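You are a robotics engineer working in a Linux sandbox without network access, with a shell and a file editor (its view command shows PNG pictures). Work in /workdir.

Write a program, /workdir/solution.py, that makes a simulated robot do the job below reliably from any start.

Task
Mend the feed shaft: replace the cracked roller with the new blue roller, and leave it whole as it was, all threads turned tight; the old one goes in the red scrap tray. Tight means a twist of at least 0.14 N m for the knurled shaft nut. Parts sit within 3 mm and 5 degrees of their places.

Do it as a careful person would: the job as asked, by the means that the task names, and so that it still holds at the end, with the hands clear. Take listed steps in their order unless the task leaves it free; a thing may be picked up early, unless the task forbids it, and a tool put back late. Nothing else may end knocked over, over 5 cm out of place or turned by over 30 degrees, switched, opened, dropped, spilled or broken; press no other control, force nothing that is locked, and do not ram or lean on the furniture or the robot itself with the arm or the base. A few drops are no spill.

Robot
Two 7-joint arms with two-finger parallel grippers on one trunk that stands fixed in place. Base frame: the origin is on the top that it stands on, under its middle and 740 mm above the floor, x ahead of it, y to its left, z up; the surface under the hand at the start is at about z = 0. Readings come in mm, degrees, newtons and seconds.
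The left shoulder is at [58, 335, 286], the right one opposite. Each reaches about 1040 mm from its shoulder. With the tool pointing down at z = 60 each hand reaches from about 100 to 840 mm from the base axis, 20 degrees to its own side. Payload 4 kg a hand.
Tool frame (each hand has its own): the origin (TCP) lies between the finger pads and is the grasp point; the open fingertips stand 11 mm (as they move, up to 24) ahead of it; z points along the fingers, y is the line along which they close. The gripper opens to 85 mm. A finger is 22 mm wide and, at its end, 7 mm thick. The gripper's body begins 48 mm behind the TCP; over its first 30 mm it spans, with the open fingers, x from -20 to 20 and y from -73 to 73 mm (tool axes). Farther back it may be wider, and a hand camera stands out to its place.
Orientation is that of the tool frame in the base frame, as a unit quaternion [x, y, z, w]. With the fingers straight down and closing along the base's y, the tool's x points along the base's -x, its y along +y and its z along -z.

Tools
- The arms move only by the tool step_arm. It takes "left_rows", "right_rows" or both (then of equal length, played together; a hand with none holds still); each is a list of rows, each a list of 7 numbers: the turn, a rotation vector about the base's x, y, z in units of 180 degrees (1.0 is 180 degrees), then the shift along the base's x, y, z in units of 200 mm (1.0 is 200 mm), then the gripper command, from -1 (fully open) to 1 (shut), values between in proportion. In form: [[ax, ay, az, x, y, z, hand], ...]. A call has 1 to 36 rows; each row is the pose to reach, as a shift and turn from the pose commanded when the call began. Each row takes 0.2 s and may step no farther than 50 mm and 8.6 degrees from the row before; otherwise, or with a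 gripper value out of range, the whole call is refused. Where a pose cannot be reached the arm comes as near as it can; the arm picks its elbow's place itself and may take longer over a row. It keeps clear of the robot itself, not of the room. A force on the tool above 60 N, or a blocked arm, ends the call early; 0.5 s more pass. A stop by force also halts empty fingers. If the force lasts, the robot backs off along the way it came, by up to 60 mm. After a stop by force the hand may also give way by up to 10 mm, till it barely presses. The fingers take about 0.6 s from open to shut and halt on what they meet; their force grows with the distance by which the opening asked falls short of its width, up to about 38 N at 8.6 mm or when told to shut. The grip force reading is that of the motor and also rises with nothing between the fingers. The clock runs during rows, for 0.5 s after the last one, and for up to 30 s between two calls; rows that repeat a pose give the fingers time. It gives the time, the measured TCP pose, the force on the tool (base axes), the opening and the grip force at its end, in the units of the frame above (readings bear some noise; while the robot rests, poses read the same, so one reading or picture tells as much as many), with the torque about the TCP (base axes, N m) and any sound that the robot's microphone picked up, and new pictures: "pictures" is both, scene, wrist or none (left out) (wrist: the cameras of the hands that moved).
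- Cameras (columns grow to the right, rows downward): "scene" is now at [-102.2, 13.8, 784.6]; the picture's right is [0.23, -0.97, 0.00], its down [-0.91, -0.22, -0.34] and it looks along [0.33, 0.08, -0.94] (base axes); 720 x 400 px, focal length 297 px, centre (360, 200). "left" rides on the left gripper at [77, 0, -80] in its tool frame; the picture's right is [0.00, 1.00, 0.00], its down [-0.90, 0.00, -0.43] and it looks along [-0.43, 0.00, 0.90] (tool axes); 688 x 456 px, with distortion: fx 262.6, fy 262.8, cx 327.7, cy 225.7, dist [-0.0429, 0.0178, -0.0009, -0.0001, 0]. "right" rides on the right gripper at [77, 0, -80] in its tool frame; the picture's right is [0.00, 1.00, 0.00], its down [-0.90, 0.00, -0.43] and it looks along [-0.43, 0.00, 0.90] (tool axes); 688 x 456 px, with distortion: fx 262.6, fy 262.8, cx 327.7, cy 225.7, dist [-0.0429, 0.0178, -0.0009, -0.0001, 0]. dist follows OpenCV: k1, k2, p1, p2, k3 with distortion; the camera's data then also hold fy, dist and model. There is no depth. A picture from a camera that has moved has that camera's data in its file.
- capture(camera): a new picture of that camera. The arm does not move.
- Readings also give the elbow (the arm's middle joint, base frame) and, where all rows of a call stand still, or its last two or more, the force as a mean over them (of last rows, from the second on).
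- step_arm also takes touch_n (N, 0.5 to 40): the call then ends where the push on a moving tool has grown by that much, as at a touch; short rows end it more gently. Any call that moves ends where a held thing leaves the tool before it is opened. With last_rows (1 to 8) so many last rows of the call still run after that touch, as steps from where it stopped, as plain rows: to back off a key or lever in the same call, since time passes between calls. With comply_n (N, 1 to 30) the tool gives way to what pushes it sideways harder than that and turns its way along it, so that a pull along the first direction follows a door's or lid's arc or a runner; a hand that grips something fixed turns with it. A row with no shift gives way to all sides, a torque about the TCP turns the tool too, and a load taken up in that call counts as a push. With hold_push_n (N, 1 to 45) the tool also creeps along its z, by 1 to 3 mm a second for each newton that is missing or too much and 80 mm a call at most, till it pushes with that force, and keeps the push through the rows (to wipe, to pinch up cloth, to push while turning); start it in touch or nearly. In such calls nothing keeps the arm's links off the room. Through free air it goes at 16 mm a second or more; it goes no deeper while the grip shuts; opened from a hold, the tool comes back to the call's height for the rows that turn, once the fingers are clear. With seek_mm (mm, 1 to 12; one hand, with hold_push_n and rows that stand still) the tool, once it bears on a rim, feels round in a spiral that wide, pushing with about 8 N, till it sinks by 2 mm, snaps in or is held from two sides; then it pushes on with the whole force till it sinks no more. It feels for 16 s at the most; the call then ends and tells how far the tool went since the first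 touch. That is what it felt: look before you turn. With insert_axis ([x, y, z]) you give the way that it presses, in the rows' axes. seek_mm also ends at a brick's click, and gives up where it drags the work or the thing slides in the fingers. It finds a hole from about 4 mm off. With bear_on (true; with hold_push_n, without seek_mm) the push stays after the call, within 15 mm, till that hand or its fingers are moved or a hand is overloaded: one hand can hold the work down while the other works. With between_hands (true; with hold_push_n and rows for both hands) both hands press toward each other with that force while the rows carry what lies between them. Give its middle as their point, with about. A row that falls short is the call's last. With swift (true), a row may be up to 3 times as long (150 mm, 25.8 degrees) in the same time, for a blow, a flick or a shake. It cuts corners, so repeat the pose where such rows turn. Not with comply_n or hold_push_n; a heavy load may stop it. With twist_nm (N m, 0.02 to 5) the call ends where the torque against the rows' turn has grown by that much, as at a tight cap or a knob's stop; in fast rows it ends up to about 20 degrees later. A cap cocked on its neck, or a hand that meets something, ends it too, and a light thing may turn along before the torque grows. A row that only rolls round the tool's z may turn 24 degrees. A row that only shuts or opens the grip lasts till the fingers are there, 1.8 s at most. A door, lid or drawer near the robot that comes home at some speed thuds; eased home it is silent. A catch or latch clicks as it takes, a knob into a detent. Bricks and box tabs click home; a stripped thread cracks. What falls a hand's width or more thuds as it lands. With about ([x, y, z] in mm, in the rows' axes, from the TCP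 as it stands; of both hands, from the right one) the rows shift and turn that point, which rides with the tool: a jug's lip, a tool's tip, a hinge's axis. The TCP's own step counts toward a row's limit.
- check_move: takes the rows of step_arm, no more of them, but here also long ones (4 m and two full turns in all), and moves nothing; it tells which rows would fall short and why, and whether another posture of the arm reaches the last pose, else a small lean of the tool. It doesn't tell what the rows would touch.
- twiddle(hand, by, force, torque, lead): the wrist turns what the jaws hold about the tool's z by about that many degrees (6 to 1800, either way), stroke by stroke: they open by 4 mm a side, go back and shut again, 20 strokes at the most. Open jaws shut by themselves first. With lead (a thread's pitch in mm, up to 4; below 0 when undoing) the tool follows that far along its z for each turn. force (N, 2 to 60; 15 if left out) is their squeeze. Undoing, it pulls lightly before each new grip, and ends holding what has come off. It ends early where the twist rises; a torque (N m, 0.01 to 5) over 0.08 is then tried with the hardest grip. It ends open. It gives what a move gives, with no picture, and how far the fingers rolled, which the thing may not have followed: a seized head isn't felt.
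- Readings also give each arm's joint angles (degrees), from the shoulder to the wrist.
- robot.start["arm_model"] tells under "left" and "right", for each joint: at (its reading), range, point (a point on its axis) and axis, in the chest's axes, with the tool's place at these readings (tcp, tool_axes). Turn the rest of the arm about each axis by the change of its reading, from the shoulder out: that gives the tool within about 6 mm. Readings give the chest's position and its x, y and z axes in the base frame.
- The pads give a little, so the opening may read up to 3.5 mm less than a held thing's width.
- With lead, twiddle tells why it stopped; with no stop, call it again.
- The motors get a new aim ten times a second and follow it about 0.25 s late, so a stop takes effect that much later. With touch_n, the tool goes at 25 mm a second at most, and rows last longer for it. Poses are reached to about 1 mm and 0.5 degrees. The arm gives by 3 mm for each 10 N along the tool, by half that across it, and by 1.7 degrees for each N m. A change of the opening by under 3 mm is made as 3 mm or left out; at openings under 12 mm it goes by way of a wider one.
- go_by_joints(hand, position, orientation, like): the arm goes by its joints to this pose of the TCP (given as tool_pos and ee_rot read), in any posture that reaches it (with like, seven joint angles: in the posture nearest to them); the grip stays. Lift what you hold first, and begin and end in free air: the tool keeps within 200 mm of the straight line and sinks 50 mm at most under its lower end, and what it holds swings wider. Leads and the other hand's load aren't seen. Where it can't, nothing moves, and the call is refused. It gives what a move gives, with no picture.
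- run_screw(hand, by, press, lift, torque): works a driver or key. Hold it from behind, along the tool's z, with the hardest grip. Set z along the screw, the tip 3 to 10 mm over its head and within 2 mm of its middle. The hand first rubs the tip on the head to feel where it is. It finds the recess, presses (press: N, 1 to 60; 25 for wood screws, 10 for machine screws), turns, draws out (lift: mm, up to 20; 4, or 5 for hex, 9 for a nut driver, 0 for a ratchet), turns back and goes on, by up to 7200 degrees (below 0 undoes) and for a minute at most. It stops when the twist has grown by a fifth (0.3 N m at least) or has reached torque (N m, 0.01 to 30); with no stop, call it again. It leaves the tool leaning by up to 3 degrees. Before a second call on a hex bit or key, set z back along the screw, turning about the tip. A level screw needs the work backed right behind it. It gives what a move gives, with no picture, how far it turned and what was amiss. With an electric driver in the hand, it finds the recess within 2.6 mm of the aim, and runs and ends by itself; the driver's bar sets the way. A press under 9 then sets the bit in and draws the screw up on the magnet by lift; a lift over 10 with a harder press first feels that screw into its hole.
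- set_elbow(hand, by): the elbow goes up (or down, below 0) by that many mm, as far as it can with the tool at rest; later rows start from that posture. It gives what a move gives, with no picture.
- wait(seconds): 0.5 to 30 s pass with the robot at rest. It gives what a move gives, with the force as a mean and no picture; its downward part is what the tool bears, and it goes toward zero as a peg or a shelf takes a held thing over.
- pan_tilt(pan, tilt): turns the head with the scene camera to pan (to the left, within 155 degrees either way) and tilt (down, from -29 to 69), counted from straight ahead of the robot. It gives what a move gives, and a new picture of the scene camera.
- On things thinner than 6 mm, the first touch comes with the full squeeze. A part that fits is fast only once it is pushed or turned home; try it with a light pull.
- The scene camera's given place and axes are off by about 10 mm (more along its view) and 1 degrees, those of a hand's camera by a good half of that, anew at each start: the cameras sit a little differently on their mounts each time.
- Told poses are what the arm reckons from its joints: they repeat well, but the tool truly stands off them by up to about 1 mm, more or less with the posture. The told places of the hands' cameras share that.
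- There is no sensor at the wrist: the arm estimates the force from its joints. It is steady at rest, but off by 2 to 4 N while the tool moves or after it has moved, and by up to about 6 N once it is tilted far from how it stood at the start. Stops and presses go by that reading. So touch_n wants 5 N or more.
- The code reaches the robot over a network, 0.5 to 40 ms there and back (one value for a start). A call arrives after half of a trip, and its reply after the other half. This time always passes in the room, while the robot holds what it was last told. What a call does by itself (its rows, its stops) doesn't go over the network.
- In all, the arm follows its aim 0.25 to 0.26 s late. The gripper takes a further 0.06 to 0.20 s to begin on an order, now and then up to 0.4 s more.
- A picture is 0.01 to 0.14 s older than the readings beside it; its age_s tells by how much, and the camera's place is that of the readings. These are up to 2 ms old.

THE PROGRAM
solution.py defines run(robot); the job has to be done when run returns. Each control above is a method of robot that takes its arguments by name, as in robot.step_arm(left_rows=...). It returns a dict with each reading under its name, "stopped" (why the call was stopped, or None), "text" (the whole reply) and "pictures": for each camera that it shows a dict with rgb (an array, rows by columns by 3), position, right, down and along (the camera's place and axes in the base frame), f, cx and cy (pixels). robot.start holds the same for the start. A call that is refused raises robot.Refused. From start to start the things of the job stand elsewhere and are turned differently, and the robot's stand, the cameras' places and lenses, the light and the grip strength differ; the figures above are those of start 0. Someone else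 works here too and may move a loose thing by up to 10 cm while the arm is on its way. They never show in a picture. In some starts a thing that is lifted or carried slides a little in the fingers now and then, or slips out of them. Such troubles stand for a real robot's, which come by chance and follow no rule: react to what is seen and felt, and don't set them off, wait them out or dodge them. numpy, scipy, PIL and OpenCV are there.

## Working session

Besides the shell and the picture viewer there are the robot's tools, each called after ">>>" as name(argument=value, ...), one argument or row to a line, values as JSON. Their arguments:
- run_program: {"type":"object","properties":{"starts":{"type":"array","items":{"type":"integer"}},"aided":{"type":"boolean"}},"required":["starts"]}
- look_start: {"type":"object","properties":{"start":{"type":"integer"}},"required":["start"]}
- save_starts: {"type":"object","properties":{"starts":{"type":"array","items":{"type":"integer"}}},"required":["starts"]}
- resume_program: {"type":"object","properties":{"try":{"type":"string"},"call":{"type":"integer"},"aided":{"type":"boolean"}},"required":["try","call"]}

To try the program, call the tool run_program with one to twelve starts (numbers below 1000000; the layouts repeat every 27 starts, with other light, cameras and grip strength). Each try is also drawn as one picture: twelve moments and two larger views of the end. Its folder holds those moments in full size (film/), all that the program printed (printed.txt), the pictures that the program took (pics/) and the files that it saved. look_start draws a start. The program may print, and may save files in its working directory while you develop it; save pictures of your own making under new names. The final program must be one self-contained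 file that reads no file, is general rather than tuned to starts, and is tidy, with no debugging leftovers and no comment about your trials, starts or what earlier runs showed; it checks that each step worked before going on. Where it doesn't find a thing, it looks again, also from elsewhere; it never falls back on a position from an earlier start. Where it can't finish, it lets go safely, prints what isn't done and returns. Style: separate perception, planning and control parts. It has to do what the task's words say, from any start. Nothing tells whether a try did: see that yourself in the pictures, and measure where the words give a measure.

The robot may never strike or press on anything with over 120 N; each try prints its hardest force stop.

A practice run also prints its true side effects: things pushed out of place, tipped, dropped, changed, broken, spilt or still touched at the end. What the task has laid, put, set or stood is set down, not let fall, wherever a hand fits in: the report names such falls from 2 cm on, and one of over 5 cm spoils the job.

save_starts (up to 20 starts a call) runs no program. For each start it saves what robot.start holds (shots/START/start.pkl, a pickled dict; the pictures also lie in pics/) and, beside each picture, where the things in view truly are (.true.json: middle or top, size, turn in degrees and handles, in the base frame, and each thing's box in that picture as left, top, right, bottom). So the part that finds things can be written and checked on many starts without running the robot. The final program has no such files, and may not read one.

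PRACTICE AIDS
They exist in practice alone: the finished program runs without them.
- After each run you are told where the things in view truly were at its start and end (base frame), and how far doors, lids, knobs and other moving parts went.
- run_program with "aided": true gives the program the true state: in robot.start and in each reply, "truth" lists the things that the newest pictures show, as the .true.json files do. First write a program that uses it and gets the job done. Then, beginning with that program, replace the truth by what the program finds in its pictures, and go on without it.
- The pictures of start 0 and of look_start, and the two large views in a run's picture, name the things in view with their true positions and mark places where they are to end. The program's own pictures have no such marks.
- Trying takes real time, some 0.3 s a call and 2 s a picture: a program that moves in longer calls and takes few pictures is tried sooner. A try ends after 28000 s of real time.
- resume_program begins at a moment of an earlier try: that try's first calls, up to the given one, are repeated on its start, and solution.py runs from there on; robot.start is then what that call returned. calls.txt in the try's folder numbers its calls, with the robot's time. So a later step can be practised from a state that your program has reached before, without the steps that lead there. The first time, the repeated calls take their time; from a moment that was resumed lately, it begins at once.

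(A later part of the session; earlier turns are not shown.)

```bash
cd /workdir; cut -c1-330 runs/008_start0/printed.txt | sed -e 's/ q \[.*\] \[/ [/' | head -120; tail -5 runs/008_start0/calls.txt | cut -c1-200
```

```text
1  t 351.4 pos [150.5 126.8 235.5] err [-0.2 -0.2 -0.2] F [ 0.7  0.2 -0.2] M [-0.01  0.08 -0.01] w 0.0 ff 30.3 ['stopped in row 1 (right hand): the held thing left the tool; the commanded pose is now the measured one']
2 carry t 352.9 pos [260.8 200.2 231.3] err [ 0.8  0.2 -0.2] F [ 0.2 -0.5 -0.7] M [ 0.03 -0.09 -0.06] w 0.0 ff 30.8 []
3 down t 354.4 pos [259.6 200.2  37.9] err [-0.4  0.2 -0.6] F [ 0.3 -0.8  0.5] M [ 0.13  0.06 -0.01] w 0.0 ff 30.5 []
4 set t 356.6 pos [260.2 200.2  24.3] err [0.2 0.2 1.8] F [-0.7 -2.1  3.4] M [ 0.11 -0.02  0.08] w 0.0 ff 30.0 []
5 open t 358.4 pos [260.3 200.1  24.1] err [0.3 0.1 1.6] F [ 0.5 -0.2 -0.1] M [ 0.12  0.05 -0.03] w 46.0 ff 0.1 []
6 up t 359.3 pos [260.1 200.3  76.7] err [0.1 0.3 0.2] F [-1.3  0.1 -0.1] M [-0.11 -0.17 -0.05] w 46.0 ff 0.1 []
[('knurled shaft nut', [151.0, 127.0, 184.0], 0)]
7  t 361.4 pos [260.1 199.9 231.3] err [ 0.1 -0.1 -0.2] F [-0.7 -0.3 -1. ] M [-0.03 -0.11  0.  ] w 46.0 ff 0.0 []
8  t 362.8 pos [151.  126.9 230.3] err [ 0.  -0.1 -0.6] F [0.3 0.8 0.4] M [-0.13  0.13  0.09] w 49.1 ff 0.1 []
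9  t 366.0 pos [151.3 127.1 184.2] err [0.3 0.1 0.3] F [-0.1 -0.1  0. ] M [ 0.    0.05 -0.01] w 49.1 ff 0.2 []
10  t 367.6 pos [151.2 127.1 184.2] err [0.2 0.1 0.3] F [-0.1  0.   0.1] M [-0.02  0.06 -0.01] w 32.8 ff 37.6 []
11 off t 369.1 pos [150.8 127.4 215.9] err [-0.2  0.4  0. ] F [-0.2  0.3 -1.3] M [-0.04 -0.09  0.  ] w 32.8 ff 37.3 []
12 carry t 370.3 pos [260.3 139.8 230.8] err [ 0.3 -0.2 -0.1] F [-0.3 -0.5 -0.9] M [0.01 0.02 0.06] w 32.8 ff 37.4 []
13 down t 371.8 pos [259.6 140.7  37.5] err [-0.4  0.7 -0.4] F [ 1.4 -0.7 -0.6] M [0.04 0.14 0.07] w 32.8 ff 37.4 []
14 set t 374.0 pos [259.7 140.4  26.7] err [-0.3  0.4  4.8] F [0.  0.3 0.4] M [-0.13 -0.07  0.12] w 32.8 ff 37.2 ["stopped in row 8 (right hand): the force on the tool changed by as much as was asked; the commanded pose now lies on the row's line, as far along as the tool got"]
15 open t 374.9 pos [259.7 140.4  26.6] err [ 0.   0.  -0.1] F [-0.1  0.   0.3] M [-0.13 -0.06  0.12] w 52.0 ff 0.1 []
16 up t 375.9 pos [260.4 139.7  75.9] err [ 0.4 -0.3  0. ] F [ 0.7 -0.1 -0.5] M [-0.05  0.1  -0.05] w 52.0 ff 0.0 []
[('belt pulley', [260.0, 140.0, 6.0], 0)]
17  t 378.0 pos [261.  139.7 229.7] err [ 1.  -0.3 -1.2] F [-0.3  0.2 -0.4] M [-0.02 -0.06  0.03] w 52.0 ff 0.0 []
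18  t 379.2 pos [151.1 126.5 230.7] err [ 0.1 -0.5 -0.9] F [-0.5  1.  -0.9] M [-0.21 -0.16 -0.07] w 32.0 ff 0.0 []
19  t 382.2 pos [151.2 126.7 169.9] err [ 0.2 -0.3 -0.7] F [ 1.2  1.  -0.3] M [-0.2   0.12  0.11] w 32.0 ff 0.0 []
20  t 383.3 pos [151.1 126.8 169.8] err [ 0.1 -0.2 -0.8] F [ 0.5 -0.4  0.6] M [0.05 0.04 0.11] w 16.9 ff 37.8 []
21 off t 384.9 pos [151.7 126.5 216. ] err [ 0.7 -0.5 -0.6] F [ 0.2 -1.1 -1.7] M [ 0.12  0.02 -0.08] w 16.9 ff 37.5 []
== test (0.9, 0)
22  t 385.6 pos [152.5 126.8 212.8] err [ 0.6 -0.2 -0.8] F [-0.2  0.3  0. ] M [-0.12 -0.04  0.02] w 16.9 ff 37.8 []
23 down t 387.0 pos [152.1 126.8 207.8] err [ 0.2 -0.2  0. ] F [ 0.1 -0.1 -0.5] M [-0.12  0.03 -0.01] w 16.9 ff 37.6 ["stopped in row 4 (right hand): the force on the tool changed by as much as was asked; the commanded pose now lies on the row's line, as far along as the tool got"]
     bottom 181.19285714285715
24 seek4 t 391.8 pos [150.  126.8 194.6] err [0. 0. 0.] F [1.2 0.4 0.4] M [-0.21  0.16  0.06] w 16.9 ff 38.0 ['the right tool went since the first touch: [-2.1, -0.1, -13.1]', 'stopped in row 3 (right hand): it sank and bears again, or is held from two sides; the commanded pose is now the m
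     bottom 167.99285714285713 dt 4.800000000000011
25 seek2 t 397.0 pos [150.4 126.7 169.7] err [0. 0. 0.] F [1.  0.6 1.5] M [-0.1   0.14  0.07] w 16.9 ff 37.5 ['the right tool went since the first touch: [0.3, -0.2, -24.9]', 'stopped in row 3 (right hand): it sank and bears again, or is held from two sides; the commanded pose is now the me
     bottom 143.09285714285713 dt 5.199999999999989
== result 143.09285714285713 time 12.100000000000023
26  t 398.5 pos [150.2 127.2 213.7] err [-0.2  0.5  0.1] F [ 1.1  0.1 -0.4] M [-0.02  0.2  -0.02] w 16.9 ff 37.4 []
== test (0, -1.2)
27  t 399.3 pos [150.5 125.6 213.1] err [-0.5 -0.2 -0.5] F [ 0.8  0.5 -1.2] M [-0.09  0.2   0.01] w 16.9 ff 38.0 []
28 down t 401.5 pos [150.8 126.3 194.5] err [-0.2  0.5  0. ] F [0.5 0.1 0.5] M [0.01 0.06 0.1 ] w 16.9 ff 37.7 ["stopped in row 9 (right hand): the force on the tool changed by as much as was asked; the commanded pose now lies on the row's line, as far along as the tool got"]
     bottom 167.89285714285714
29 seek2 t 405.6 pos [150.6 127.2 169.3] err [0. 0. 0.] F [0.2 1.2 0.5] M [-0.18 -0.03  0.09] w 16.9 ff 37.7 ['the right tool went since the first touch: [-0.3, 1.0, -25.0]', 'stopped in row 3 (right hand): it sank and bears again, or is held from two sides; the commanded pose is now the me
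     bottom 142.69285714285715 dt 4.100000000000023
== result 142.69285714285715 time 7.100000000000023
30  t 407.1 pos [150.6 127.2 214. ] err [0.  0.  0.4] F [ 1.1  0.  -0.7] M [-0.11  0.21 -0.09] w 16.9 ff 37.5 []
== test (-1.5, 1)
31  t 407.9 pos [149.3 128.1 213.8] err [-0.2  0.1  0.2] F [ 1.  -0.1 -0.3] M [-0.08  0.19 -0.05] w 16.9 ff 38.1 []
32 down t 409.3 pos [149.2 128.7 207.4] err [-0.3  0.7  0. ] F [ 1.7 -1.2  0.5] M [ 0.11  0.38 -0.06] w 16.9 ff 38.3 ["stopped in row 4 (right hand): the force on the tool changed by as much as was asked; the commanded pose now lies on the row's line, as far along as the tool got"]
     bottom 180.79285714285714
33 seek4 t 413.6 pos [149.9 126.6 193.8] err [0. 0. 0.] F [ 0.8 -0.1 -1.7] M [ 0.07 -0.04 -0.07] w 16.9 ff 37.6 ['the right tool went since the first touch: [0.8, -1.9, -13.4]', 'stopped in row 3 (right hand): it sank and bears again, or is held from two sides; the commanded pose is now the
     bottom 167.19285714285715 dt 4.300000000000011
34 seek2 t 432.1 pos [150.4 126.9 169.1] err [0. 0. 0.] F [ 3.4 -3.1  8.4] M [-0.26  0.12  0.09] w 16.9 ff 37.3 ['the right tool went since the first touch: [-0.1, -0.1, -0.2]']
     bottom 142.49285714285713 dt 18.5
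== result 142.49285714285713 time 25.0
35  t 434.4 pos [147.4 127.1 210.4] err [-3.   0.2 -3.2] F [ 0.6 -0.4 -0.6] M [-0.06  0.04 -0.07] w 16.9 ff 37.5 []
== test (2.5, 0)
36  t 435.2 pos [150.6 127.6 210. ] err [-2.9  0.6 -3.6] F [0.4 0.2 0.1] M [-0.15  0.01 -0.06] w 16.9 ff 37.8 []
37 down t 437.3 pos [150.4 127.1 194.2] err [-3.1  0.1  0. ] F [ 0.9 -0.7  1.2] M [0.08 0.18 0.04] w 16.9 ff 37.6 ["stopped in row 8 (right hand): the force on the tool changed by as much as was asked; the commanded pose now lies on the row's line, as far along as the tool got"]
     bottom 167.59285714285713
38 seek2 t 452.8 pos [149.9 126.6 169.3] err [0. 0. 0.] F [ 0.6  0.1 -0.1] M [0.01 0.06 0.05] w 16.9 ff 37.9 ['the right tool went since the first touch: [-0.2, -0.8, -25.1]', 'stopped in row 3 (right hand): it sank and bears again, or is held from two sides; the commanded pose is now the m
     bottom 142.69285714285715 dt 15.5
== result 142.69285714285715 time 18.400000000000034
39  t 454.3 pos [149.8 126.  213.4] err [-0.1 -0.6 -0.2] F [-0.1 -1.1 -1. ] M [0.13 0.01 0.07] w 16.9 ff 37.8 []
== test (-2, -2)
40  t 455.0 pos [149.1 124.8 213.1] err [ 0.1 -0.2 -0.5] F [ 0.5 -0.6 -1.2] M [0.03 0.15 0.08] w 16.9 ff 38.0 []
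41 down t 456.5 pos [149.  125.1 206.9] err [0.  0.1 0. ] F [0.1 0.  1.6] M [-0.13  0.02  0.07] w 16.9 ff 37.4 ["stopped in row 5 (right hand): the force on the tool changed by as much as was asked; the commanded pose now lies on the row's line, as far along as the tool got"]
     bottom 180.29285714285714
42 seek4 t 460.1 pos [149.6 126.5 194. ] err [0. 0. 0.] F [ 0.5  0.9 -0.2] M [-0.25 -0.15  0.1 ] w 16.9 ff 37.8 ['the right tool went since the first touch: [0.6, 1.3, -13.0]', 'stopped in row 3 (right hand): it sank and bears again, or is held from two sides; the commanded pose is now the 
     bottom 167.39285714285714 dt 3.6000000000000227
43 seek2 t 465.2 pos [150.1 126.2 169. ] err [0. 0. 0.] F [ 0.2 -0.6  0. ] M [ 0.04 -0.04  0.13] w 16.9 ff 37.6 ['the right tool went since the first touch: [0.5, -0.1, -24.9]', 'stopped in row 3 (right hand): it sank and bears again, or is held from two sides; the commanded pose is now the
     bottom 142.39285714285714 dt 5.099999999999966
== result 142.39285714285714 time 10.899999999999977
44  t 466.7 pos [150.  125.9 213.9] err [-0.1 -0.3  0.3] F [-0.3  0.1 -1.7] M [-0.08 -0.04 -0.08] w 16.9 ff 37.5 []
== test (0, 3)
45  t 467.5 pos [151.1 129.5 213.6] err [ 0.1 -0.5 -0. ] F [ 0.2 -0.2 -1.2] M [-0.06  0.08  0.01] w 16.9 ff 38.3 []
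46 down t 468.9 pos [151.  130.3 206.9] err [0.  0.3 0. ] F [0.6 0.1 0.2] M [-0.13  0.1   0.08] w 16.9 ff 38.3 ["stopped in row 5 (right hand): the force on the tool changed by as much as was asked; the commanded pose now lies on the row's line, as far along as the tool got"]
     bottom 180.29285714285714
47 seek4 t 475.5 pos [149.7 126.4 193.8] err [0. 0. 0.] F [ 0.2 -0.4  1.4] M [ 0.06 -0.09  0.14] w 16.9 ff 37.8 ['the right tool went since the first touch: [-1.3, -4.1, -13.2]', 'stopped in row 3 (right hand): it sank and bears again, or is held from two sides; the commanded pose is now th
     bottom 167.19285714285715 dt 6.600000000000023
48 seek2 t 480.2 pos [150.4 126.2 168.7] err [0. 0. 0.] F [0.  0.3 1.2] M [-0.09  0.01  0.1 ] w 16.9 ff 37.8 ['the right tool went since the first touch: [0.9, 0.1, -24.9]', 'stopped in row 3 (right hand): it sank and bears again, or is held from two sides; the commanded pose is now the mea
     bottom 142.09285714285713 dt 4.699999999999989
== result 142.09285714285713 time 13.5
49  t 481.7 pos [150.5 126.1 214.2] err [ 0.1 -0.1  0.6] F [ 0.  -0.5 -0.7] M [-0.01 -0.04  0.01] w 16.9 ff 37.0 []
== test (0.6, 0.6)
50  t 482.5 pos [151.6 127.4 213.9] err [ 0.  -0.2  0.3] F [-0.1 -0.8 -1.6] M [ 0.05 -0.08  0.  ] w 16.9 ff 38.3 []
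51 down t 483.9 pos [151.4 127.4 206.6] err [-0.2 -0.2  0. ] F [1.  0.2 1.3] M [-0.11  0.05  0.07] w 16.9 ff 38.1 ["stopped in row 4 (right hand): the force on the tool changed by as much as was asked; the commanded pose now lies on the row's line, as far along as the tool got"]
     bottom 179.99285714285713
52 seek4 t 488.4 pos [149.4 126.3 193.7] err [0. 0. 0.] F [-0.1 -0.2  1.1] M [ 0.1  -0.12  0.05] w 16.4 ff 37.9 ['the right tool went since the first touch: [-1.9, -1.4, -13.2]', 'stopped in row 3 (right hand): it sank and bears again, or is held from two sides; the commanded pose is now th
     bottom 167.09285714285713 dt 4.5
53 seek2 t 493.2 pos [150.1 126.1 168.6] err [0. 0. 0.] F [-0.1 -0.3  1.3] M [0.11 0.02 0.14] w 16.4 ff 37.5 ['the right tool went since the first touch: [0.6, -0.1, -24.9]', 'stopped in row 3 (right hand): it sank and bears again, or is held from two sides; the commanded pose is now the me
     bottom 141.99285714285713 dt 4.800000000000011
== result 141.99285714285713 time 11.5
54  t 494.8 pos [150.  126.4 213.7] err [-0.1  0.3  0.1] F [ 1.4  0.  -1.3] M [-0.03  0.18 -0.07] w 16.4 ff 37.8 []
== test (0, 0)
55  t 495.5 pos [151.2 127.  213.5] err [ 0.2  0.  -0.1] F [ 1.1 -0.5 -0.3] M [ 0.02  0.14 -0.06] w 16.4 ff 37.7 []
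56 down t 497.9 pos [150.8 126.7 193.7] err [-0.2 -0.3  0. ] F [ 0.5 -0.1 -0.2] M [-0.08  0.05  0.07] w 16.4 ff 37.3 ["stopped in row 9 (right hand): the force on the tool changed by as much as was asked; the commanded pose now lies on the row's line, as far along as the tool got"]
     bottom 167.09285714285713
57 seek2 t 511.3 pos [150.  126.6 168.5] err [0. 0. 0.] F [0.7 1.3 1.2] M [-0.13 -0.03  0.03] w 16.4 ff 37.4 ['the right tool went since the first touch: [-0.8, 0.1, -25.1]', 'stopped in row 3 (right hand): it sank and bears again, or is held from two sides; the commanded pose is now the me
     bottom 141.89285714285714 dt 13.400000000000034
== result 141.89285714285714 time 16.5
58  t 512.4 pos [150.  126.6 168.4] err [ 0.   0.  -0.1] F [0.3 1.2 0.2] M [-0.14 -0.05  0.03] w 31.7 ff 0.0 []
59  t 513.5 pos [151.2 126.7 231.6] err [ 0.2 -0.3 -0. ] F [ 1.3 -0.5  0.7] M [-0.01  0.17 -0.02] w 31.7 ff 0.0 []
60 go t 514.8 pos [259.9 140.  230. ] err [-0.1  0.  -0.9] F [ 0.6 -0.9 -1.8] M [0.01 0.04 0.01] w 51.5 ff 0.1 []
61  t 516.1 pos [260.3 139.9  75.5] err [ 0.3 -0.1 -0.4] F [ 0.5 -0.6 -0.1] M [0.05 0.04 0.03] w 51.5 ff 0.0 []
   at [260. 140.] [([260.0, 140.0, 6.0], 0)]
62  t 516.9 pos [260.2 139.7  75.9] err [ 0.2 -0.3  0. ] F [ 0.5 -0.8 -0.9] M [0.08 0.03 0.03] w 51.5 ff 0.0 []
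63 down t 519.6 pos [259.9 140.5  26. ] err [-0.1  0.5  0.1] F [0.5 0.4 0. ] M [-0.11  0.12  0.11] w 51.5 ff 0.0 []
64 grip t 521.3 pos [259.9 140.5  25.8] err [-0.1  0.5 -0.1] F [ 0.4  0.2 -1.4] M [-0.1   0.12  0.13] w 32.8 ff 38.0 []
65 lift t 523.8 pos [259.9 139.9 230.1] err [-0.1 -0.1 -0.8] F [-0.4  0.1 -1.5] M [-0.1  -0.16 -0.02] w 32.8 ff 37.9 []
66 over t 525.0 pos [151.  126.7 250.1] err [ 0.  -0.3 -0.8] F [-0.4 -0.3 -0.7] M [-0.07 -0.08  0.02] w 32.8 ff 37.7 []
67 hover t 526.7 pos [151.  127.4 213. ] err [0.  0.4 0.1] F [ 0.  -0.3 -0.5] M [-0.02 -0.01  0.01] w 32.8 ff 37.6 []
[('belt pulley', [151.0, 127.0, 193.0], 0), ('knurled shaft nut', [151.0, 127.0, 205.0], 0)]
68 enter t 529.1 pos [151. 127. 195.] err [ 0.   0.  -0.9] F [-0.2  0.6 -2.3] M [-0.14 -0.04  0.05] w 32.8 ff 37.7 []
69 slide t 530.2 pos [151.  127.1 183.2] err [0.  0.1 2.3] F [ 0.6 -2.1  5.3] M [0.05 0.05 0.06] w 32.8 ff 37.8 []
70 open t 531.6 pos [151.  127.  183.1] err [0.  0.  2.2] F [ 1.4 -1.2 -0.3] M [0.11 0.14 0.07] w 52.0 ff 0.2 []
71 up t 532.7 pos [151.4 127.1 230.9] err [0.4 0.1 0. ] F [-0.5 -1.4 -0.5] M [ 0.15 -0.08  0.06] w 52.0 ff 0.0 []
72 go t 534.0 pos [261.  199.2 230.9] err [ 1.  -0.8 -0.6] F [ 0.2 -1.2  0. ] M [ 0.08 -0.03  0.09] w 46.0 ff 0.1 []
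73  t 535.4 pos [259.4 200.2  76.7] err [-0.6  0.2  0.2] F [ 1.8 -1.6  0.6] M [ 0.21  0.26 -0.04] w 46.0 ff 0.1 []
   at [260. 200.] []
Traceback (most recent call last):
249 530.2 s step_arm
250 531.6 s step_arm
251 532.7 s step_arm
252 534.0 s step_arm
253 535.4 s step_arm
```

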